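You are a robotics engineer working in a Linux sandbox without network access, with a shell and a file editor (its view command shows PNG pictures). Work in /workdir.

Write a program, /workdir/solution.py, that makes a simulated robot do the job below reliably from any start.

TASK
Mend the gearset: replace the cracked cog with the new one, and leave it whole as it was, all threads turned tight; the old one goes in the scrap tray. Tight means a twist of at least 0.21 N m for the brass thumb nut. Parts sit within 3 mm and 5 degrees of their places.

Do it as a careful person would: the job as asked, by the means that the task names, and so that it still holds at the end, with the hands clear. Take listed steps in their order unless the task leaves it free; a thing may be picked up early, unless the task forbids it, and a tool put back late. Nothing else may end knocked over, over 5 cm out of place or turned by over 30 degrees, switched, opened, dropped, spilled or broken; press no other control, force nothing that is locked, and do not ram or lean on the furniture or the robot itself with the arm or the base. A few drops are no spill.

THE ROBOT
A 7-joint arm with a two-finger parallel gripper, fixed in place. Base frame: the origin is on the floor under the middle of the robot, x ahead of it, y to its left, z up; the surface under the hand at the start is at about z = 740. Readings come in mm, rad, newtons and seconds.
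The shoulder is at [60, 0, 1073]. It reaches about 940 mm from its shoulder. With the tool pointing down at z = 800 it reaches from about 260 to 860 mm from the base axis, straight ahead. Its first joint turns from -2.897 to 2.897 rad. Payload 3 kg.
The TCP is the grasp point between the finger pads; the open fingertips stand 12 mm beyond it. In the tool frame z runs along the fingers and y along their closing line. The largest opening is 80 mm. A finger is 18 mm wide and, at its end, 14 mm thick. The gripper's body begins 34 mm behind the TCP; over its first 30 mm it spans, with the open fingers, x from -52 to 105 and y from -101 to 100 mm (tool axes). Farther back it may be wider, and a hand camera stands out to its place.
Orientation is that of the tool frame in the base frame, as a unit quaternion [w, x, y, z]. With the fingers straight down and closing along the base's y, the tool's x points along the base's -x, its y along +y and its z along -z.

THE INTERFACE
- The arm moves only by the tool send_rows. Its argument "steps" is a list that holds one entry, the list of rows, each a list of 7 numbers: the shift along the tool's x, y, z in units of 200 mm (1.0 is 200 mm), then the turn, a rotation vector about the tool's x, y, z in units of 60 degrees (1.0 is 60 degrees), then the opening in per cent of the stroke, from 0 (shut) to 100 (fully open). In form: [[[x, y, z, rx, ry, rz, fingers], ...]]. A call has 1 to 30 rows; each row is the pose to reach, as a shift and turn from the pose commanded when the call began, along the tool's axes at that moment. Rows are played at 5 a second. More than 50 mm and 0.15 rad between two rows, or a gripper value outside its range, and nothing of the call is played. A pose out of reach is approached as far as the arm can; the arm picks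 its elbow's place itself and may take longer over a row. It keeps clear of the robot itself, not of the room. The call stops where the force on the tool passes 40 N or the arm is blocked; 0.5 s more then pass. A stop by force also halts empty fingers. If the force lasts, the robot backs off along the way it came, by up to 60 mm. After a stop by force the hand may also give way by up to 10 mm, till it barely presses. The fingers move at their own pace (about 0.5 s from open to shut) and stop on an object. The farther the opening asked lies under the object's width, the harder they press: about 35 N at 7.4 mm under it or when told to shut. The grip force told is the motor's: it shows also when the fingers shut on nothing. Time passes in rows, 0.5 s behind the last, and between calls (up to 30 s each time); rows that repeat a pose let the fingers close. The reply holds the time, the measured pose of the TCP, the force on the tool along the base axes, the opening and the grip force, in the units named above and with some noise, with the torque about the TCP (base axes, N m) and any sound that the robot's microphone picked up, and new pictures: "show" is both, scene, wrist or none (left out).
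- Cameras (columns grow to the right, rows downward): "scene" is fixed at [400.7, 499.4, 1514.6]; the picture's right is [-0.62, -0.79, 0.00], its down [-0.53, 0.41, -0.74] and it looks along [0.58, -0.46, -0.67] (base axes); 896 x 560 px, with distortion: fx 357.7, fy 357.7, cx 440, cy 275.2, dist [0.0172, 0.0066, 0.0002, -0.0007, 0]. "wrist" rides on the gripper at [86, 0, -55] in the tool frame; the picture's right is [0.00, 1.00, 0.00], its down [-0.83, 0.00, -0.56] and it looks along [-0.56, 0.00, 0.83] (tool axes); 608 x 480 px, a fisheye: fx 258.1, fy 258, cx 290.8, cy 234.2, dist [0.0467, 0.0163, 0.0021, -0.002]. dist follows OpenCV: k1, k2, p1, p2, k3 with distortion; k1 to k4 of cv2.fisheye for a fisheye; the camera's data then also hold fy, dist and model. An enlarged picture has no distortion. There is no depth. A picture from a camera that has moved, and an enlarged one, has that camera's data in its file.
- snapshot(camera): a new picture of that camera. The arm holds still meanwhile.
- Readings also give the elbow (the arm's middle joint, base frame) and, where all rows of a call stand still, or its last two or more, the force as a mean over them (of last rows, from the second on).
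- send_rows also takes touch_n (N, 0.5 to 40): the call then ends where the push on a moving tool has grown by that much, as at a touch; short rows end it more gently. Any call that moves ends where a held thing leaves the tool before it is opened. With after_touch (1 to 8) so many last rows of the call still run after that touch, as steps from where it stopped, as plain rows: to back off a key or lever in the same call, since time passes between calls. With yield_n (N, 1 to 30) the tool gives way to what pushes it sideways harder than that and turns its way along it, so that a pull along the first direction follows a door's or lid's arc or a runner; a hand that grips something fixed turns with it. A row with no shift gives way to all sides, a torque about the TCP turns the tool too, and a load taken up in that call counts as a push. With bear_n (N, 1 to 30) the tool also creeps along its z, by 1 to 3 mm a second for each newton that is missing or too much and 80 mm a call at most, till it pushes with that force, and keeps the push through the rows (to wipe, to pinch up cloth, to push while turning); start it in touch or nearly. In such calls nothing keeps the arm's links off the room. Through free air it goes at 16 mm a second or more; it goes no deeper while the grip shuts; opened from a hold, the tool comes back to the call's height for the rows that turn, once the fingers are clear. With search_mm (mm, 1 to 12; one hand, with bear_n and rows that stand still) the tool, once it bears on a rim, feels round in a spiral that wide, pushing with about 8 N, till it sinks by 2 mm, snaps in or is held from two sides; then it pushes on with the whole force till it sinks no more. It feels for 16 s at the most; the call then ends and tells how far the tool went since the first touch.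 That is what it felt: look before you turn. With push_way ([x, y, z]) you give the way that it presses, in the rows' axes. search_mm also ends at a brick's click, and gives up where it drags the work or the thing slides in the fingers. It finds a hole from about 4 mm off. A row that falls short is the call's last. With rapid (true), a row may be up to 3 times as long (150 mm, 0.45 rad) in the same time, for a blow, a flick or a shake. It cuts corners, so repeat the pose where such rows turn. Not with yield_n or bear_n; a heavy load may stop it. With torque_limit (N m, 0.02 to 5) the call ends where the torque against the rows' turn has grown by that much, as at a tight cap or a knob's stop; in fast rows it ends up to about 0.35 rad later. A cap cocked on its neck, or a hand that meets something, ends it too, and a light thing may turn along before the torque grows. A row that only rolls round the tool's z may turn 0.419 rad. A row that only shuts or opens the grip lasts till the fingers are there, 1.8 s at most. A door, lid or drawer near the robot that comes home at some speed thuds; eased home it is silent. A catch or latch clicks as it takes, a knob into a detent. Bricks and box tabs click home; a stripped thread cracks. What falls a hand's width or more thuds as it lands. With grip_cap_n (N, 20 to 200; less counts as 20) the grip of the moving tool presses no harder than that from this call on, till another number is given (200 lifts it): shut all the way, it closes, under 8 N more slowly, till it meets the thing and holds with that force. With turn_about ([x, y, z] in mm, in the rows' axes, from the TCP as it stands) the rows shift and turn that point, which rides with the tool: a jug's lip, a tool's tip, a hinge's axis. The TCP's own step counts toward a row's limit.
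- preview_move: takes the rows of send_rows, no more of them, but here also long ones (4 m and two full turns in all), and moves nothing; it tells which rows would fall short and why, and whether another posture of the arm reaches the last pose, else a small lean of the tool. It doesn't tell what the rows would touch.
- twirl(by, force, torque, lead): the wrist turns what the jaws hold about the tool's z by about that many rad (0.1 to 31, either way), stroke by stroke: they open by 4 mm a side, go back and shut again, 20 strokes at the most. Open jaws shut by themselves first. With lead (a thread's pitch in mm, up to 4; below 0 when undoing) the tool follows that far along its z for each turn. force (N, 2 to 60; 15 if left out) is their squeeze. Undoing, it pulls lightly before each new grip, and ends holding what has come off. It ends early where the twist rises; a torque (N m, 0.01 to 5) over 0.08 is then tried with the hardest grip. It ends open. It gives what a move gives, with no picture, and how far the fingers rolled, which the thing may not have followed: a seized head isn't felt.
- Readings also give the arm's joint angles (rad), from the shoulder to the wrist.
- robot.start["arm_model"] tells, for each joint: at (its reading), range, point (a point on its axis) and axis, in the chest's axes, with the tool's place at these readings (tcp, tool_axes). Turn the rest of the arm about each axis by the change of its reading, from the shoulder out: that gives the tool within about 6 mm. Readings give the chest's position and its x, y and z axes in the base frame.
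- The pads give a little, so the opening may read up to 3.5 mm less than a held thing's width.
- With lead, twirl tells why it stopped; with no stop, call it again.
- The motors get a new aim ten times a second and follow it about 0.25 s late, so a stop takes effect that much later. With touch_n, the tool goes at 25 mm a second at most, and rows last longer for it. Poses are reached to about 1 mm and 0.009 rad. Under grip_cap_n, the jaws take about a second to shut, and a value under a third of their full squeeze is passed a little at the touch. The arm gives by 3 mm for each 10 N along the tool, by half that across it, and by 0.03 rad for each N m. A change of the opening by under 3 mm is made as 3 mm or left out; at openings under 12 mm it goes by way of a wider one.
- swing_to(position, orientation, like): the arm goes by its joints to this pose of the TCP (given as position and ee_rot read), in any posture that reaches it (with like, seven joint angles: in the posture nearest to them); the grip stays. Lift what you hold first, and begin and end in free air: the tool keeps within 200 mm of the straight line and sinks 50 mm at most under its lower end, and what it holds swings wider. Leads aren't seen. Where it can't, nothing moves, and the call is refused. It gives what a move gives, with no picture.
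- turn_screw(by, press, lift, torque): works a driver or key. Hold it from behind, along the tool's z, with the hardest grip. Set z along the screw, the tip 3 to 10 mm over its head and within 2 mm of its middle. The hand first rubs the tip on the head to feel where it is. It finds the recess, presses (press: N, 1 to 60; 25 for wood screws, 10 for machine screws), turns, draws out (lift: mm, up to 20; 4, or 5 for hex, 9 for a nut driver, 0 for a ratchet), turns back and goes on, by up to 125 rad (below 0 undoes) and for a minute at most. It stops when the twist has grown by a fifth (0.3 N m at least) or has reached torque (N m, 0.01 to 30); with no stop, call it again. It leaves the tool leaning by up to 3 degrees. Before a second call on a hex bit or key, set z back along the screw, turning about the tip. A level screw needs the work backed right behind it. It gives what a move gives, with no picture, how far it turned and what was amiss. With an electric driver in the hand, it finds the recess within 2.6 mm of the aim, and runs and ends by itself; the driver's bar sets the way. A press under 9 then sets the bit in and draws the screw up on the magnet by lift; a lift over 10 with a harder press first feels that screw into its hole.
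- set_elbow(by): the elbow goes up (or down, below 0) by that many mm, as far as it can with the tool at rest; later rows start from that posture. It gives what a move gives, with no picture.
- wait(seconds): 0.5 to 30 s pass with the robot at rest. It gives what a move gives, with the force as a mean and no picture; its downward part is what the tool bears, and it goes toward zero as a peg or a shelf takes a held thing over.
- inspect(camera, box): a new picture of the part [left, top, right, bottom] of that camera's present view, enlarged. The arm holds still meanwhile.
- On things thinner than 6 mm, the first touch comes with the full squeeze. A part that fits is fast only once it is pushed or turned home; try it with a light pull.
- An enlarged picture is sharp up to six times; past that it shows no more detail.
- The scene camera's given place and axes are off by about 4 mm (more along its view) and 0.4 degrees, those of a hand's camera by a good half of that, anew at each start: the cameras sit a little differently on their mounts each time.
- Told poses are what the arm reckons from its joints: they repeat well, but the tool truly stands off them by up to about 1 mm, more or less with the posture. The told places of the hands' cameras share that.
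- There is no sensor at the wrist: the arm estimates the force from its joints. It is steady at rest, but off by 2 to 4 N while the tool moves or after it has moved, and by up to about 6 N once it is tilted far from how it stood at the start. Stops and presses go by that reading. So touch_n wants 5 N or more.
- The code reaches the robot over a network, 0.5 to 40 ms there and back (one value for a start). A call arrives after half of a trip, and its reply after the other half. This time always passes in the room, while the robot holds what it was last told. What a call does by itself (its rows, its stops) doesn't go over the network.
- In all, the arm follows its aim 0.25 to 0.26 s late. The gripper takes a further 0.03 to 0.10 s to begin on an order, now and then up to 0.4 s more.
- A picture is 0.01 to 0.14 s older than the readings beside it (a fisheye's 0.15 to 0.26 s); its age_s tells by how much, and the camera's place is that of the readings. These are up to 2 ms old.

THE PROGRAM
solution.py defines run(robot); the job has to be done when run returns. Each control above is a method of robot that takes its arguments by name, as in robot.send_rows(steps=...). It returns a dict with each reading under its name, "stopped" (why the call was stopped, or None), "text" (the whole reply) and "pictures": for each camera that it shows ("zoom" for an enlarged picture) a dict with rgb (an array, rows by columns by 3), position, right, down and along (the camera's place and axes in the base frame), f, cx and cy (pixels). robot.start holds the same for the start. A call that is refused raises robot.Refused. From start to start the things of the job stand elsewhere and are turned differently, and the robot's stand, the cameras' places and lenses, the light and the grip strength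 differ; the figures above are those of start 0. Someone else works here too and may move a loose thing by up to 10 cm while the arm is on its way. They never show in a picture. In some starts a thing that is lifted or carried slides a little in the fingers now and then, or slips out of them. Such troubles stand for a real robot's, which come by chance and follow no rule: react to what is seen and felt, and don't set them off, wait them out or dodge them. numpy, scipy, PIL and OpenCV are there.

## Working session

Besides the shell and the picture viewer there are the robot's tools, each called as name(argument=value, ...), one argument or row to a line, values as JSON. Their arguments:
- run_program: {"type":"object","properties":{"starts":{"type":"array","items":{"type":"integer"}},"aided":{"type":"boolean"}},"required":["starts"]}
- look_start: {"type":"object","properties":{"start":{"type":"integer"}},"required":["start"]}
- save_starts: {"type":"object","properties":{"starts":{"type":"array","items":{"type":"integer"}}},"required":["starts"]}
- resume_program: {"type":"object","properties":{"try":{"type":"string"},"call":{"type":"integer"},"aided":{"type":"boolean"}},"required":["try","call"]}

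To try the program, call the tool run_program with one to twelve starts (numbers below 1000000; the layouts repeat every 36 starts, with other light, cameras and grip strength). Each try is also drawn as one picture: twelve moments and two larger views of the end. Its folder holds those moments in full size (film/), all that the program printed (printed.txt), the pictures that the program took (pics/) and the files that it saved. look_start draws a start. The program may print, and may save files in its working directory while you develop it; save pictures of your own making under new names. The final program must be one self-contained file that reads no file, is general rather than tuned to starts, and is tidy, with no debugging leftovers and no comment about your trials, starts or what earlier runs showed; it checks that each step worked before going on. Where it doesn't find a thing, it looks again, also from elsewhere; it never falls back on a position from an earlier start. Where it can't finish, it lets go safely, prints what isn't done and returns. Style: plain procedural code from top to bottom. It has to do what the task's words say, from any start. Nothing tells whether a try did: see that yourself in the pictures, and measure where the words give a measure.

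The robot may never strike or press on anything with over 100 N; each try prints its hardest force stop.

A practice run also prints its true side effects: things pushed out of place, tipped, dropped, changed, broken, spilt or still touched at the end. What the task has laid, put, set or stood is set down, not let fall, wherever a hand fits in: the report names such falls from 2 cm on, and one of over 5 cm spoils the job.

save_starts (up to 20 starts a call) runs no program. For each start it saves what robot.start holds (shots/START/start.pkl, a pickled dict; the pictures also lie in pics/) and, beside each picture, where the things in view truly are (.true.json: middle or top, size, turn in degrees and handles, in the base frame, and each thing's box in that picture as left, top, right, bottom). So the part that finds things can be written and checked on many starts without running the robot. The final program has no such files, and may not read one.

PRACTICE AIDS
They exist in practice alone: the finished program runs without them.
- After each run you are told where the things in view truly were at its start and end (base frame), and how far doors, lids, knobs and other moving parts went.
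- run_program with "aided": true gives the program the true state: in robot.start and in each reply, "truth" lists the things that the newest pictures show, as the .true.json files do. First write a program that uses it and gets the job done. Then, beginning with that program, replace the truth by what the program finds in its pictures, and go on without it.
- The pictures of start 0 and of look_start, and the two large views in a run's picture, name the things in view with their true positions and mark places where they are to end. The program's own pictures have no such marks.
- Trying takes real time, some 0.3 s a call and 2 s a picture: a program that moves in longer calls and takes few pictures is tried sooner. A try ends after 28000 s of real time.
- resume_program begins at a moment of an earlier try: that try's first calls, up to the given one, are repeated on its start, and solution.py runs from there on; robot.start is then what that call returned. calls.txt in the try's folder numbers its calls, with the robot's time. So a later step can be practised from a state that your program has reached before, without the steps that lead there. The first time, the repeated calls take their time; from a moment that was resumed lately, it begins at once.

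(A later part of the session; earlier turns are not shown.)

```bash
cd /workdir && wc -l src/*.py && cat src/p1.py
```

```text
   74 src/dev.py
  258 src/p1.py
  242 src/p2.py
  268 src/p3.py
  467 src/p4.py
  343 src/p5.py
 1652 total
"""Mend the planetary gearset: swap its cracked cog for the new one and close it again.

Lengths are in mm and angles in degrees. A pose is a 4x4 matrix. The gearset's frame has its
origin on the floor under the sun shaft, x along the two studs and one cog on its -y side.
"""
from contextlib import suppress
from itertools import combinations, product
from types import SimpleNamespace

import cv2
import numpy as np
from scipy.ndimage import binary_fill_holes, distance_transform_edt
from scipy.optimize import least_squares
from scipy.spatial.distance import cdist
from scipy.spatial.transform import Rotation

TABLE = 740.0
PLATE = TABLE + 14
GEAR_TOP = TABLE + 30
GUARD_SEAT = TABLE + 50
NUT_SEAT = TABLE + 55
KNOB_SEAT = TABLE + 75
SHAFT_TOP = TABLE + 91
SCREWS = np.array([[109.8 * i, 79.9 * j, PLATE + 1.6] for i in (-1, 1) for j in (-1, 1)])
STUDS = np.array([[-104.0, 0.0], [104.0, 0.0]])
PINS = 44 * np.array([[np.cos(a), np.sin(a)] for a in np.radians([-90, 30, 150])])
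STUD_TOP = TABLE + 65
PIN_TOP = TABLE + 45
PITCH = 1.25
TWIST = 0.33


class Trouble(Exception):
    """A step did not work out, and may be tried again."""


class Stuck(Exception):
    """The job cannot go on."""


# ---------------------------------------------------------------- geometry

def spin(degrees, axis=(0, 0, 1)):
    return Rotation.from_rotvec(np.radians(degrees) * np.asarray(axis, float)).as_matrix()


def pose(position, rotation=np.eye(3)):
    matrix = np.eye(4)
    matrix[:3, :3], matrix[:3, 3] = rotation, position
    return matrix


def offset(change):
    """The pose made of three shifts and a rotation vector."""
    return pose(change[:3], Rotation.from_rotvec(np.radians(change[3:])).as_matrix())


def upright(xy, z, yaw):
    return pose([xy[0], xy[1], z], spin(yaw))


def turned(frame, degrees, axis=(0, 0, 1)):
    return frame @ pose([0, 0, 0], spin(degrees, axis))


def yaw_of(frame):
    return heading(frame[:2, 0])


def tilt_of(frame):
    return np.degrees(np.arccos(np.clip(frame[2, 2], -1, 1)))


def apart(frame, other):
    return np.linalg.norm(frame[:2, 3] - other[:2, 3])


def placed(frame, points):
    return np.asarray(points, float) @ frame[:3, :3].T + frame[:3, 3]


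def heading(vector):
    return np.degrees(np.arctan2(vector[1], vector[0]))


def wrapped(angle, period=360):
    return (angle + period / 2) % period - period / 2


def circle(radius, z, count, middle=(0, 0)):
    a = np.linspace(0, 2 * np.pi, count, endpoint=False)
    return np.c_[middle[0] + radius * np.cos(a), middle[1] + radius * np.sin(a), np.full(count, z)]


def border(half_x, half_y, z):
    corners = np.array([[half_x, half_y, z], [-half_x, half_y, z], [-half_x, -half_y, z], [half_x, -half_y, z]])
    return np.linspace(corners, np.roll(corners, 1, 0), half_x // 3, endpoint=False).reshape(-1, 3)


# ---------------------------------------------------------------- cameras

def make_view(picture, mount=np.eye(4), tool=None, width=None):
    """A picture with its camera's pose, corrected by the mount, and the hand as it then stood."""
    axes = np.array([picture["right"], picture["down"], picture["along"]], float).T
    told = pose(picture["position"], Rotation.from_matrix(axes).as_matrix())
    return SimpleNamespace(picture=picture, rgb=picture["rgb"], told=told, pose=told @ mount, tool=tool, width=width)


def lens_curve(picture):
    """Angles off the optical axis and the image radii, in focal lengths, that they fall on."""
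    k = picture["dist"]
    if picture.get("model") == "fisheye":
        angle = np.linspace(0, 1.5, 600)
        return angle, angle * np.polyval([k[3], k[2], k[1], k[0], 1], angle ** 2)
    angle = np.linspace(0, 1.1, 600)
    return angle, np.tan(angle) * np.polyval([k[4], k[1], k[0], 1], np.tan(angle) ** 2)


def project(view, points):
    p = view.picture
    x, y, z = np.moveaxis(placed(np.linalg.inv(view.pose), points), -1, 0)
    off = np.maximum(np.hypot(x, y), 1e-9)
    scale = np.interp(np.arctan2(off, z), *lens_curve(p)) / off
    return np.stack([p["cx"] + p["f"] * x * scale, p["cy"] + p["fy"] * y * scale], -1)


def rays(view, pixels):
    p = view.picture
    x, y = (pixels[..., 0] - p["cx"]) / p["f"], (pixels[..., 1] - p["cy"]) / p["fy"]
    off = np.maximum(np.hypot(x, y), 1e-9)
    angle = np.interp(off, *lens_curve(p)[::-1])
    return np.stack([x / off * np.sin(angle), y / off * np.sin(angle), np.cos(angle)], -1) @ view.pose[:3, :3].T


def on_level(view, pixels, z):
    way = rays(view, np.asarray(pixels, float))
    return view.pose[:3, 3] + way * ((z - view.pose[2, 3]) / np.minimum(way[..., 2:], -1e-3))


def sample(view, image, points):
    """The image's values where the points show; zero outside it."""
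    at = project(view, points).astype(np.float32)
    rows = at.reshape(-1, at.shape[-2], 2)
    return cv2.remap(image, rows, None, cv2.INTER_LINEAR).reshape(at.shape[:-1] + image.shape[2:])


def level_grid(half_x, half_y, step, z):
    x, y = np.meshgrid(np.arange(-half_x, half_x + step / 2, step), np.arange(-half_y, half_y + step / 2, step))
    return np.stack([x, y, np.full(x.shape, z)], -1)


def grey(view):
    return view.rgb.astype(np.float32).mean(2)


def colour_mask(view, colour, faint=False):
    """The pixels of a colour, out to where it has faded to half its strength."""
    r, g, b = np.moveaxis(cv2.GaussianBlur(view.rgb.astype(np.float32), (0, 0), 0.6), -1, 0)
    if colour == "red":
        strength = r - g
        mask = (strength > 0.22 * r + 5) & (np.abs(g - b) < 0.5 * strength)
    elif colour == "teal":
        strength = np.minimum(g, 1.15 * b) - r
        mask = (strength > (0.14 if faint else 0.27) * g + 4) & (b < 1.7 * g)
    else:
        strength = np.minimum(r, g) - b
        mask = (strength > 0.27 * r + 4) & (r > 0.9 * g)
    core = mask & (strength > 0.55 * cv2.dilate(strength * mask, np.ones((7, 7), np.uint8)))
    return mask & (cv2.morphologyEx(core.astype(np.uint8), cv2.MORPH_CLOSE, np.ones((5, 5), np.uint8)) > 0)


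def dark_marks(view, size):
    """How much darker than its surroundings each pixel is, as a share of them."""
    image = cv2.GaussianBlur(grey(view), (0, 0), 0.7)
    around = cv2.morphologyEx(image, cv2.MORPH_CLOSE, np.ones((size, size), np.uint8))
    return (around - image) / (around + 20)


def blobs(view, mask, z):
    """The middle and width of each patch of the mask, taken to be at height z."""
    count, _, stats, middles = cv2.connectedComponentsWithStats(mask.astype(np.uint8))
    found = []
    for i in range(1, count):
        if stats[i, cv2.CC_STAT_AREA] < 25:
            continue
        middle = on_level(view, middles[i], z)
        a, b, c = rays(view, middles[i] + np.array([[0, 0], [1, 0], [0, 1]]))
        area = stats[i, cv2.CC_STAT_AREA] * np.linalg.norm(np.cross(b - a, c - a))
        width = 2 * np.sqrt(area / np.pi) * np.linalg.norm(middle - view.pose[:3, 3])
        found.append((middle, width))
    return found


# ---------------------------------------------------------------- finding the gearset

def spot_gearset(view):
    """The gearset's rough pose: a red knob in a dark ring, between two nuts, over three cogs."""
    light = grey(view)
    teal, brass = (cv2.blur(colour_mask(view, c).astype(np.float32), (3, 3)) for c in ("teal", "brass"))
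    dots = cv2.dilate(dark_marks(view, 7), np.ones((5, 5), np.uint8))
    nuts = np.vstack([circle(9, NUT_SEAT + 12, 8, stud) for stud in STUDS])
    cogs = np.vstack([circle(14, GEAR_TOP + 2, 8, pin) for pin in PINS])
    corners = np.vstack([circle(12, PLATE, 8, screw) for screw in SCREWS])
    best, best_score = None, 1.3
    for middle, width in blobs(view, colour_mask(view, "red"), SHAFT_TOP - 7):
        if not 35 < width < 70:
            continue
        frames = [upright(middle, 0, yaw) for yaw in range(360)]

        def seen(image, points):
            return sample(view, image, np.array([placed(frame, points) for frame in frames]))

        ring = np.median(seen(light, circle(76, GEAR_TOP, 24)))
        plate = np.median(seen(light, corners), 1)
        score = (1 - (ring + 1) / (plate + 1) + seen(brass, nuts).mean(1) + seen(teal, cogs).mean(1)
                 + 2 * np.minimum(seen(dots, SCREWS), 0.25).mean(1))
        score = np.convolve(np.tile(score, 3), np.ones(5) / 5, "same")[360:720]
        if score.max() > best_score:
            best, best_score = frames[score.argmax()], score.max()
    return best


def gearset_marks(view, gearset, reach):
    """The base's screws and the shaft's top, each as its place in the gearset and its pixel."""
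    marks = []
    for screw in SCREWS:
        grid = placed(gearset, screw + level_grid(reach + 8, reach + 8, 0.25, 0))
        patch = sample(view, grey(view), grid)
        dot = cv2.GaussianBlur(patch, (0, 0), 4)[32:-32, 32:-32]
        around = cv2.GaussianBlur(patch, (0, 0), 12)[32:-32, 32:-32]
        depth = (around - dot) / (np.median(patch) + 1)
        if patch.min() > 0 and depth.max() > 0.1 and np.median(patch) > 110:
            at = np.unravel_index(depth.argmax(), depth.shape)
            marks.append((screw, project(view, grid[32:-32, 32:-32][at])))
    top = np.array([0, 0, SHAFT_TOP - 1.3])
    for middle, width in blobs(view, colour_mask(view, "brass"), top[2]):
        if 8 < width < 15 and np.linalg.norm(middle - placed(gearset, top)) < reach:
            marks.append((top, project(view, middle)))
    return marks


def calibrate(views, gearset):
    """Fit the gearset's pose and the hand camera's true seat to marks seen from several sides.
    Gives both, and the number of marks that agree with them."""
    x = np.r_[gearset[:2, 3], yaw_of(gearset), np.zeros(6)]

    def misses(x):
        frame, out = upright(x, 0, x[2]), []
        for view, seen in zip(views, marks):
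            view.pose = view.told @ offset(x[3:])
            out += [(on_level(view, pixel, place[2]) - placed(frame, place))[:2] for place, pixel in seen]
        return np.r_[np.ravel(out), x[3:] * [0.1, 0.1, 0.05, 0.8, 0.8, 0.8]]

    for reach, loss in ((11, "soft_l1"), (4, "cauchy")):
        marks = [gearset_marks(view, gearset, reach) for view in views]
        x = least_squares(misses, x, loss=loss, f_scale=0.5).x
        gearset, miss = upright(x, 0, x[2]), misses(x)[:-6]
    return gearset, offset(x[3:]), np.sum(np.linalg.norm(miss.reshape(-1, 2), axis=1) < 1)
```

```bash
cd /workdir && cat src/p2.py src/p3.py
```

```text
# ---------------------------------------------------------------- the leaflet and the free table

LEAFLET_MARKS = (("red", [[152, 142, 0], [-100, 78, 0], [102, 48, 0], [192, 176, 0]]), ("teal", [[-151, 141, 0]]))
LEAFLET_SHEET = pose([0, 0, TABLE], spin(60, (1, 0, 0)))


def spot_leaflet(views, gearset):
    """The pose of the foot of the leaflet that stands by the gearset, from its coloured marks."""
    shifts = level_grid(140, 100, 4, 0).reshape(-1, 1, 3) + [0, 195, 0]
    images = [[cv2.GaussianBlur(colour_mask(view, colour).astype(np.float32), (0, 0), 2.5)
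               for colour, _ in LEAFLET_MARKS] for view in views]
    best, best_score = None, 4.0
    for side in (gearset, turned(gearset, 180)):
        for yaw in range(-12, 13, 2):
            sheet = upright((0, 0), 0, yaw) @ LEAFLET_SHEET
            seen = [np.hstack([sample(view, image, placed(side, placed(sheet, marks) + shifts))
                               for image, (_, marks) in zip(masks, LEAFLET_MARKS)])
                    for view, masks in zip(views, images)]
            score = np.sqrt(np.sum(seen, 0)).sum(1)
            if score.max() > best_score:
                best, best_score = side @ pose(shifts[score.argmax(), 0], spin(yaw)), score.max()
    return best


def behind_leaflet(leaflet, eye, points):
    """Whether the leaflet stands between the eye and each point."""
    if leaflet is None:
        return np.zeros(np.shape(points)[:-1], bool)
    into = np.linalg.inv(leaflet @ LEAFLET_SHEET)
    eye, points = placed(into, eye), placed(into, points)
    share = eye[2] / (eye[2] - points[..., 2:] + 1e-9)
    x, y, _ = np.moveaxis(eye + (points - eye) * share, -1, 0)
    return (share[..., 0] > 0) & (share[..., 0] < 1) & (np.abs(x) < 220) & (np.abs(y - 150) < 165)


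def behind_hand(view, way):
    """Whether the gripper's own body or fingers hide what lies along each ray."""
    eye, way = placed(np.linalg.inv(view.tool), view.pose[:3, 3]), way @ view.tool[:3, :3]
    hidden = way[..., 2] < -0.4 * way[..., 0]
    for face in (11, 0, -11):
        reach = (face - eye[0]) / np.minimum(way[..., 0], -1e-6)
        side, z = np.abs(eye[1] + reach * way[..., 1]) - view.width / 2, eye[2] + reach * way[..., 2]
        hidden |= (side > -1.5) & (side < 19 + np.maximum(0, 10 - z) * 0.7) & (z < 14.5)
    return hidden


def free_table(views, gearset, leaflet):
    """Places on the table round the gearset, and how much bare top lies round each."""
    step = 8
    local = level_grid(600, 520, step, TABLE)
    grid = placed(gearset, local)
    near = (np.abs(local[..., 0]) < 260) & (np.abs(local[..., 1]) < 200)
    on_plate = (np.abs(local[..., 0]) < 135) & (np.abs(local[..., 1]) < 105)
    bare = np.zeros(near.shape, bool)
    for view in views:
        eye = view.pose[:3, 3]
        colour = sample(view, cv2.blur(view.rgb.astype(np.float32), (3, 3)), grid)
        shown = (colour.min(2) > 20) & ~behind_hand(view, grid - eye) & ~behind_leaflet(leaflet, eye, grid)
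        if (shown & near & ~on_plate).sum() < 100:
            continue
        shade = np.log(colour + 5) - np.log(np.median(colour[shown & near & ~on_plate], 0) + 5)
        light = shade.mean(2)
        edge = cv2.morphologyEx(shade, cv2.MORPH_GRADIENT, np.ones((3, 3), np.uint8)).max(2) > 0.1
        plain = shown & ~on_plate & ~edge & (np.ptp(shade, axis=2) < 0.11) & (light > -0.45) & (light < 0.25)
        _, labels = cv2.connectedComponents(plain.astype(np.uint8), connectivity=4)
        bare |= plain & np.isin(labels, labels[plain & near])
    if leaflet is not None:
        x, y, _ = np.moveaxis(placed(np.linalg.inv(leaflet), grid), -1, 0)
        bare &= (np.abs(x) > 215) | (np.abs(y - 95) > 105)
    return grid.reshape(-1, 3), step * distance_transform_edt(np.pad(bare, 1))[1:-1, 1:-1].ravel()


# ---------------------------------------------------------------- the parts' outlines

def disc(radius):
    return lambda x, y: np.hypot(x, y) - radius


def lobed(tip, root, count, crest, foot):
    def outline(x, y):
        phase = np.abs(wrapped(np.arctan2(y, x) * count / (2 * np.pi), 1))
        return np.hypot(x, y) - np.interp(phase, [crest, foot], [tip, root])
    return outline


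def oblong(half_x, half_y):
    return lambda x, y: np.maximum(np.abs(x) - half_x, np.abs(y) - half_y)


def make_kind(colour, tiers, period, grips=(), half=None):
    """A kind of part. Its frame lies in the middle of its underside, and each tier is (from z, to z,
    radius, outline). It looks the same again after a turn by the period. A grip is (width, z); the
    first is for the standing part and the last for the lying one."""
    radius, height = max(tier[2] for tier in tiers), tiers[-1][1]
    return SimpleNamespace(colour=colour, tiers=tiers, period=period, grips=grips, radius=radius, height=height,
                           half=half or (radius, radius), span=np.hypot(radius, height / 2))


TEETH = (0.5, 15.8, 24, lobed(24, 18.6, 18, 0.08, 0.3))
COG = make_kind("teal", [TEETH, (16, 31.5, 12, disc(12))], 20, [(23.3, 30), (47, 14.5)])
SUN = make_kind("brass", [TEETH, (16, 36, 13, disc(13)), (36, 61, 9.5, disc(9.5)), (61, 77, 6, disc(6))], 20)
KNOB = make_kind("red", [(0.2, 15.7, 26, lobed(26, 24.1, 10, 0.1, 0.45))], 36, [(49.5, 13.5)])
NUT = make_kind("brass", [(0, 5, 9.5, disc(9.5)), (5, 15.7, 14.5, lobed(14.5, 13, 12, 0.03, 0.35))], 30, [(28.5, 14.5)])
GUARD = make_kind("teal", [(5, 22.7, 19, disc(19))], 180, [(37.7, 20)], half=(120, 88))
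BASE = make_kind("grey", [(0, 14, 160, oblong(127, 97)), (14, 30, 86, disc(86))], 180, half=(127, 97))
TRAY = make_kind("red", [(0, 30, 78, oblong(58.5, 48.5))], 180, half=(60, 50))


def lowest(kind, where):
    """The height of the part's lowest point."""
    rims = [(z, radius) for low, high, radius, _ in kind.tiers for z in (low, high)]
    rims += [(0, kind.half[1])] if kind is GUARD else []
    return where[2, 3] + min(z * where[2, 2] - radius * np.hypot(*where[2, :2]) for z, radius in rims)


def outline_gap(kind, where, eye, way, smooth=False):
    """How far each ray passes outside the part, or its smooth hull; below zero where it meets it."""
    eye, way = placed(np.linalg.inv(where), eye), way @ where[:3, :3]
    climb = np.copysign(np.maximum(np.abs(way[:, 2]), 1e-6), way[:, 2])
    nearest = way @ ([0, 0, kind.height / 2] - eye)
    gaps = []
    for low, high, radius, outline in kind.tiers:
        outline = disc(0.96 * radius) if smooth else outline
        ends = np.clip((np.array([[low], [high]]) - eye[2]) / climb, nearest - kind.span - 5, nearest + kind.span + 5)
        reach = np.linspace(*ends, 9)
        gaps.append(outline(eye[0] + reach * way[:, 0], eye[1] + reach * way[:, 1]).min(0))
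    return np.min(gaps, 0)


def pixel_rays(view):
    return rays(view, np.moveaxis(np.indices(view.rgb.shape[:2])[::-1], 0, -1))


def own_colour(kind, view, others, faint=False):
    """Where the view shows the kind's colour, and where other known parts account for that."""
    mask = colour_mask(view, kind.colour, faint)
    way = pixel_rays(view)[mask]
    taken = np.zeros_like(mask)
    for other in others:
        if other.kind.colour == kind.colour:
            taken[mask] |= outline_gap(other.kind, other.pose, view.pose[:3, 3], way) < 2.5
    return mask, taken


def under_base(where, eye, way, distance):
    """Whether each ray meets the gearset's plate or ring before it has gone the distance."""
    hidden = np.zeros(way.shape[:-1], bool)
    eye, way = placed(np.linalg.inv(where), eye), way @ where[:3, :3]
    for _, top, _, outline in BASE.tiers:
        reach = (top - eye[2]) / np.minimum(way[..., 2], -1e-6)
        hidden |= (reach < distance) & (outline(eye[0] + reach * way[..., 0], eye[1] + reach * way[..., 1]) < 1)
    return hidden


def part_pixels(kind, view, where, others, held):
    """The rays round a part that tell something about it, and whether each shows its colour."""
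    mask, taken = own_colour(kind, view, others, faint=True)
    way = pixel_rays(view)
    middle = placed(where, [0, 0, kind.height / 2]) - view.pose[:3, 3]
    telling = (np.linalg.norm(np.cross(way, middle), axis=2) < kind.span + 12) & (way @ middle > 0)
    telling &= cv2.erode(view.rgb.max(2), np.ones((3, 3), np.uint8)) > 3
    if not held:
        telling &= ~taken & ~behind_hand(view, way)
    elif kind is COG:
        hub = SimpleNamespace(**{**vars(COG), "tiers": COG.tiers[1:]})
        telling[telling] = (~behind_hand(view, way[telling])
                            | (outline_gap(hub, where, view.pose[:3, 3], way[telling]) < -1))
    if kind is NUT:
        glare = (view.rgb[..., :2] > 0.95 * view.rgb[..., :2].max((0, 1))).all(2)
        telling &= mask | (cv2.dilate(glare.astype(np.uint8), np.ones((3, 3), np.uint8)) == 0)
    for colour in {"red", "teal", "brass"} - {kind.colour}:
        telling &= mask | (cv2.dilate(colour_mask(view, colour).astype(np.uint8), np.ones((7, 7), np.uint8)) == 0)
    for other in others:
        if other.kind is BASE:
            telling &= mask | ~under_base(other.pose, view.pose[:3, 3], way, np.linalg.norm(middle))
    keep = np.random.default_rng(0).permutation(int(telling.sum()))[:9000]
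    return view.pose[:3, 3], way[telling][keep], binary_fill_holes(mask)[telling][keep]


def fit_part(kind, views, guess, freedom, others=(), held=False):
    """Move a part's outline onto its colour in the views. The freedom says how far it may have
    shifted along and tipped about the base's axes, and turned about its own.
    Gives its pose and the share of it that agrees with the views."""
    freedom = np.array(freedom, float)
    steps = np.eye(6)[freedom > 0] * [0.2, 0.2, 0.2, 0.6, 0.6, 0.6]
    middle = pose(placed(guess, [0, 0, kind.height / 2]))
    pixels = [part_pixels(kind, view, guess, others, held) for view in views]
    colour = np.concatenate([shown for _, _, shown in pixels])
    if colour.sum() < 30:
        return guess, 0.0

    def moved(x):
        return turned(middle @ offset(np.r_[x[:5], 0]) @ np.linalg.inv(middle) @ guess, x[5])

    def gaps(x, some, smooth=False):
        return np.concatenate([outline_gap(kind, moved(x), eye, way[use], smooth)
                               for (eye, way, _), use in zip(pixels, some)])

    x, every = np.zeros(6), [np.ones(len(way), bool) for _, way, _ in pixels]
    may_tip = freedom[3] > 0 and kind is not TRAY
    for soft in (4.0, 2.0, 1.5, 0.6) if may_tip else (4.0, 2.0, 1.0, 0.6):
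        smooth = may_tip and soft >= 2
        if freedom[5] >= kind.period / 2 and soft > 1 and not smooth:
            turns = [np.r_[x[:5], turn * kind.period] for turn in np.linspace(-0.5, 0.5, 12, endpoint=False)]
            x = min(turns, key=lambda x: np.sum((gaps(x, every) < 0) != colour))
        edge = [np.abs(outline_gap(kind, moved(x), eye, way, smooth)) < 4 * soft for eye, way, _ in pixels]
        shown = colour[np.concatenate(edge)]

        def misfit(x):
            inside = 0.5 - 0.5 * np.tanh(gaps(x, edge, smooth) / soft)
            return np.r_[(inside - shown) / 2, x / np.maximum(freedom, 1e-3)]

        for _ in range(3):
            miss = misfit(x)
            slopes = np.stack([misfit(x + step / 2) - misfit(x - step / 2) for step in steps], 1)
            x = x - np.linalg.lstsq(slopes, miss, rcond=None)[0] @ steps
    gap = gaps(x, every)
    return moved(x), np.sum((gap < 0) & colour) / max(np.sum((gap < 0) | (colour & (gap < 5))), 1)


def turn_guard_to_ears(view, where):
    """Turn the guard's pose till the faint edges of its two clear ears fit the view."""
    arc = np.radians(np.linspace(-75, 75, 9))
    flank = np.linspace([90, 20.8], [106, 16.7], 10)
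    out = np.vstack([[[0.25, 0.97]] * 10, [[0.25, -0.97]] * 10, np.c_[np.cos(arc), np.sin(arc)]])
    edge = np.vstack([flank, flank * [1, -1], STUDS[1] + 16.7 * out[20:]])
    light = np.log(cv2.GaussianBlur(grey(view), (0, 0), 0.8) + 10)
    light[behind_hand(view, pixel_rays(view)) | (view.rgb.max(2) < 20)] = np.nan
    frames = [where @ pose([0, 0, 2.5], spin(turn)) for turn in np.arange(-90, 90, 0.1)]

    def along(ring):
        ring = np.c_[np.vstack([ring, -ring]), np.zeros(2 * len(ring))]
        return sample(view, light, np.array([placed(frame, ring) for frame in frames]))

    step = np.nan_to_num(along(edge + 1.5 * out) - along(edge - 1.5 * out))
    score = np.where(step < -0.12, 0.04, np.clip(step, -0.05, 0.08)).mean(1)
    top = np.roll(score, 900 - score.argmax())[880:921]
    weight = np.maximum(top - 0.6 * top.max(), 1e-9)
    turn = 0.1 * (score.argmax() + weight @ np.arange(-20, 21) / weight.sum()) - 90
    return turned(where, turn), score.max() > 0.022


# ---------------------------------------------------------------- the arm's reach and room

# A state of the tool is (x, y, z, lean about x, lean about y, yaw); its yaw counts whole turns.
DOWN = np.diag([-1.0, 1.0, -1.0])
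SHOULDER = np.array([60.0, 0.0, 1073.0])
UPPER_ARM, FOREARM = 326.6, 392.8
ELBOW_CRANK = np.radians(12)
YAW_RANGE = (-105, 195)
HIGH = TABLE + 350
HOVER = 50

# The gripper's body, the box at its back, the camera, its bracket and the wrist, in tool axes.
HAND = np.array([[[-24, -102, -100], [24, 102, -34]], [[-52, -19, -100], [0, 19, -45]],
                 [[62, -28, -120], [106, 28, -42]], [[0, -28, -120], [106, 28, -52]],
                 [[-60, -60, -270], [60, 60, -100]]], float)

# Balls that cover the wrist and the forearm: back along the forearm, to its left, and the radius.
ARM = np.array([[0, -15, 54], [0, 30, 54], [0, 75, 54], [55, 75, 46], [110, 70, 46], [165, 35, 62], [215, 0, 66],
                [270, 0, 66], [325, 0, 70], [384, 0, 80]], float)


def tool_pose(state):
    return offset(np.r_[state[:5], 0]) @ pose([0, 0, 0], spin(state[5]) @ DOWN)


def leaning_tool(place, lean, yaw):
    """The tool's pose at a place, pointing outward by the lean, with a yaw counted from the arm's bearing."""
    return pose(place, spin(bearing(place)) @ spin(-lean, (0, 1, 0)) @ spin(yaw) @ DOWN)


def lean_of(tool):
    return 180 - tilt_of(tool)


def tip_depth(tool, opening):
    """How far under the TCP the fingertips reach."""
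    return np.abs(tool[2, :3]) @ [9, opening / 2 + 14, 12]


def state_of(tool, near_yaw):
    axis = np.cross([0, 0, 1], -tool[:3, 2])
    lean = axis / max(np.linalg.norm(axis), 1e-9) * lean_of(tool)
    yaw = yaw_of(offset(np.r_[0, 0, 0, lean])[:3, :3].T @ tool[:3, :3] @ DOWN)
    return np.r_[tool[:3, 3], lean[:2], near_yaw + wrapped(yaw - near_yaw)]


def bearing(position):
    return heading(position[:2] - SHOULDER[:2])


def raised(state, by):
    return state + [0, 0, by, 0, 0, 0]


def level_state(xy, z, yaw, farthest=790):
    """The tool straight down over a place, or as near to it and to the yaw as the arm allows."""
    out = np.asarray(xy[:2], float) - SHOULDER[:2]
    xy = SHOULDER[:2] + out * np.clip(np.linalg.norm(out), 330, farthest) / np.linalg.norm(out)
    return np.r_[xy, z, 0, 0, bearing(xy) + np.clip(45 + wrapped(yaw - bearing(xy) - 45), *YAW_RANGE)]


def wrist_at(tool):
    behind = tool[:3, 3] - 207 * tool[:3, 2]
    inward = (SHOULDER - behind) - tool[:3, 2] * ((SHOULDER - behind) @ tool[:3, 2])
    return behind + 88 * inward / np.linalg.norm(inward)


def arm_balls(tool):
    """The middles of the balls that cover the arm, with its elbow up."""
    wrist = wrist_at(tool)
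    span = np.linalg.norm(SHOULDER - wrist)
    bend = np.arccos(min(1, (FOREARM ** 2 + span ** 2 - UPPER_ARM ** 2) / (2 * FOREARM * span)))
    rise = np.arcsin((SHOULDER - wrist)[2] / span) + bend + ELBOW_CRANK
    back = spin(bearing(wrist)) @ [-np.cos(rise), 0, np.sin(rise)]
    left = np.cross(back, tool[:3, 2])
    return wrist + ARM[:, :2] @ [back, -left / np.linalg.norm(left)]


def reachable(state, spare=3):
    tool, out = tool_pose(state), state[:2] - SHOULDER[:2]
    radius = np.linalg.norm(out)
    return (np.linalg.norm(wrist_at(tool) - SHOULDER) < UPPER_ARM + FOREARM - spare and radius > 290
            and np.degrees(np.arcsin(tool[:2, 2] @ out / radius)) < 0.08 * radius - 12
            and YAW_RANGE[0] - 8 <= state[5] - bearing(state) <= YAW_RANGE[1] + 8)


def obstacles(job, but=None):
    """Points on the tops and rims of all that stands on the table, and those of the leaflet."""
    fixed = [border(127, 97, PLATE), border(110, 80, PLATE), circle(86, GEAR_TOP, 72), circle(66, GEAR_TOP, 48)]
    fixed += [circle(radius, z, 8, stud) for stud in STUDS for radius, z in ((4, STUD_TOP), (11, GUARD_SEAT))]
    fixed += [circle(4, PIN_TOP, 4, pin) for pin in PINS]
    points = [placed(job.gearset, np.vstack(fixed))]
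    for part in job.parts:
        if part is but or part is job.held or part.kind is BASE:
            continue
        if part.kind is TRAY:
            points.append(placed(part.pose, border(60, 50, 30)))
            continue
        points += [placed(part.pose, circle(radius, top, 20)) for _, top, radius, _ in part.kind.tiers]
        if part.kind is GUARD:
            ears = [circle(16, 5, 12, hole) for hole in STUDS]
            points.append(placed(part.pose, np.vstack([circle(88, 5, 60)] + ears)))
    tall = np.zeros((0, 3))
    if job.leaflet is not None:
        x, rise = (v.ravel() for v in np.meshgrid(np.linspace(-215, 215, 23), np.linspace(0, 1, 13)))
        tall = placed(job.leaflet, np.vstack([np.c_[x, 152 * rise, TABLE + 268 * rise],
                                              np.c_[x, 195 - 43 * rise, TABLE + 268 * rise][rise > 0]]))
    return np.vstack(points), tall


def box_gap(points, boxes):
    outside = np.maximum(np.maximum(boxes[:, None, 0] - points, points - boxes[:, None, 1]), 0)
    return np.sqrt((outside ** 2).sum(2).min(initial=1e6))


def clearance(things, state, opening, load=None):
    """The least room between the things and the hand, its forearm and its load (kind, pose in the tool)."""
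    tool = tool_pose(state)
    low, tall = (placed(np.linalg.inv(tool), points) for points in things)
    finger = np.array([[[-10, 0, -10], [10, 15, 12]], [[-12, 0, -36], [12, 36, -8]]]) + [0, opening / 2, 0]
    boxes = np.vstack([HAND, finger, np.sort(finger * [1, -1, 1], axis=1)])
    corners = np.array([[box[i, 0], box[j, 1], box[1, 2]] for box in HAND for i in (0, 1) for j in (0, 1)])
    room = [box_gap(low, boxes), box_gap(tall, boxes) - 12, placed(tool, corners)[:, 2].min() - TABLE]
    if load:
        kind, in_hand = load
        box = np.array([[[-kind.half[0], -kind.half[1], 0], [*kind.half, kind.height]]])
        into = np.linalg.inv(in_hand)
        room += [box_gap(placed(into, low), box), box_gap(placed(into, tall), box) - 12]
    balls = arm_balls(tool)
    reach = np.minimum(cdist(balls, np.vstack(things)).min(1, initial=1e3), balls[:, 2] - TABLE)
    return min(room + [(reach - ARM[:, 2]).min() - 15])


def between(start, end, step, turn):
    """States from just after the start to the end, at most a step and a turn apart."""
    change = end - start
    count = max(1, np.linalg.norm(change[:3]) / step, np.linalg.norm(change[3:]) / turn)
    return list(np.linspace(start, end, int(np.ceil(count)) + 1)[1:])


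def route(job, goal):
    """The lowest free way to the goal: up, across (round one corner if need be) and down.
    A held part is kept away from rims and from the end of the arm's reach, where a fall could lose it."""
    things, start = obstacles(job), job.state
    load = job.held and (job.held.kind, job.in_hand)
    opening = max(job.width, job.held.grip if job.held else job.opening)
    wanted = min(12, clearance(things, goal, opening, load) - 1)

    def legs(via):
        return np.linalg.norm(via - [start[:2], goal[:2]], axis=1) + 1e-3

    def hazard(via):
        track = np.vstack([np.linspace(via, end[:2], 25) for end in (start, goal)])
        bad = cdist(track, things[0][:, :2]).min(1) < job.held.kind.half[1] + 10
        bad |= np.linalg.norm(track - SHOULDER[:2], axis=1) > 780
        return legs(via) @ (1 + 4 * bad.reshape(2, -1).mean(1))

    def way_at(z, via):
        up, over = np.r_[start[:2], z, start[3:]], np.r_[goal[:2], z, goal[3:]]
        corners = [up, over]
        if via is not None:
            corners.insert(1, np.r_[via, (legs(via) @ [over, up] / legs(via).sum())[2:]])
        if not reachable(over, 1):
            corners[-1] = np.r_[level_state(over, z, 0, 760)[:2], over[2:]]
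        states = [corners[0]] + [s for a, b in zip(corners, corners[1:]) for s in between(a, b, 12, 10)]
        if all(clearance(things, s, opening, load) >= wanted for s in states[::-1]):
            return corners + [goal]

    floor = max(start[2], goal[2])
    heights = np.arange(floor, max(floor, TABLE + 150) + 10, 10)
    vias = placed(job.gearset, level_grid(400, 200, 50, 0).reshape(-1, 3))[:, :2]
    vias = [via for via in vias if reachable(level_state(via, floor + 20, 0, 2000), 10)]
    plans = []
    if job.held:
        plans += product(heights, sorted(vias + [(start + goal)[:2] / 2], key=hazard)[:12])
        plans.sort(key=lambda plan: (plan[0] - TABLE) * hazard(plan[1]))
    plans += product(heights, [None])
    plans += product((floor, max(floor, TABLE + 140)), sorted(vias, key=lambda via: legs(via).sum())[:60])
    plans += [(z, None) for z in np.arange(TABLE + 170, HIGH + 1, 20) if z > floor]
    for z, via in plans:
        way = way_at(z, via)
        if way:
            return way
    raise Trouble("there is no free way to go")


# ---------------------------------------------------------------- moving

def note(job, reply):
    """Take in a reply's readings, and notice if the held part has gone."""
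    w, x, y, z = reply["ee_rot"]
    job.tool = pose(reply["position"], Rotation.from_quat([x, y, z, w]).as_matrix())
    job.joints, job.width = reply["joint angles"], reply["gripper_width"]
    job.state = state_of(job.tool, bearing(job.tool[:3, 3]) - np.degrees(job.joints[6]))
    if job.held:
        job.held.pose = job.tool @ job.in_hand
        if "left the tool" in (reply.get("stopped") or "") or job.width < job.held.grip - 6:
            part, job.held, job.opening = job.held, None, job.width
            part.known, part.fell = False, True
            raise Trouble(f"the {part.name} left the fingers")
    return reply


def play(job, states, **how):
    """Send the tool through the states, with the fingers at the job's opening."""
    for first in range(0, len(states), 22):
        rows = []
        for state in states[first:first + 22]:
            step = np.linalg.inv(job.tool) @ tool_pose(state)
            turn = np.degrees(Rotation.from_matrix(step[:3, :3]).as_rotvec())
            rows.append([float(v) for v in (*step[:3, 3] / 200, *turn / 60, min(100, job.opening / 0.8))])
        try:
            reply = note(job, job.robot.send_rows(steps=[rows], **how))
        except job.robot.Refused as refusal:
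            raise Trouble(f"a move was refused: {refusal}") from refusal
        if reply["stopped"]:
            break
    return reply


def go(job, *corners):
    """Move through free air in straight lines."""
    step = 25 if job.held else 40
    states = [s for a, b in zip((job.state, *corners), corners) for s in between(a, b, step, 7)]
    stopped = play(job, states + states[-1:])["stopped"]
    if not stopped and 3 < np.linalg.norm(job.state[:3] - corners[-1][:3]) < 25:
        stopped = play(job, between(job.state, corners[-1], step, 7))["stopped"]
    if np.linalg.norm(job.state[:3] - corners[-1][:3]) > 10:
        raise Trouble(f"the arm fell short of its aim ({stopped or 'out of reach'})")


def unwind(job):
    """High over the table, swing an arm whose shoulder has wound up back to its plain posture."""
    high = level_state(job.state, HIGH, bearing(job.state) + 45, 690)
    play(job, between(job.state, raised(job.state, HIGH - job.state[2]), 25, 7))
    if job.state[2] > HIGH - 30:
        x, y, z, w = Rotation.from_matrix(tool_pose(high)[:3, :3]).as_quat()
        like = [np.radians(bearing(high)), 0, 0, 2, 0, 1, np.radians(-45)]
        with suppress(job.robot.Refused):
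            note(job, job.robot.swing_to(position=high[:3].tolist(), orientation=[w, x, y, z], like=like))


def travel(job, goal):
    """Go to the goal by a free way. Where the arm then lies over the leaflet, hold the elbow up."""
    if abs(job.joints[2]) > 1.4:
        unwind(job)
    go(job, *route(job, goal))
    if cdist(arm_balls(tool_pose(raised(goal, -HOVER))), obstacles(job)[1]).min(initial=1e3) < 130:
        note(job, job.robot.set_elbow(by=200))


def lower(job, goal, force=7):
    """Sink gently to the goal or to a touch. Gives how far above the goal the tool stopped."""
    play(job, between(job.state, goal, 2.5, 3), touch_n=force)
    return job.state[2] - goal[2]


def set_fingers(job, opening):
    job.opening = opening
    play(job, [job.state])


def look(job):
    """A picture from the hand's camera, once the arm has come to rest."""
    note(job, job.robot.wait(seconds=0.5))
    return make_view(job.robot.snapshot(camera="wrist")["pictures"]["wrist"], job.mount, job.tool, job.width)
```

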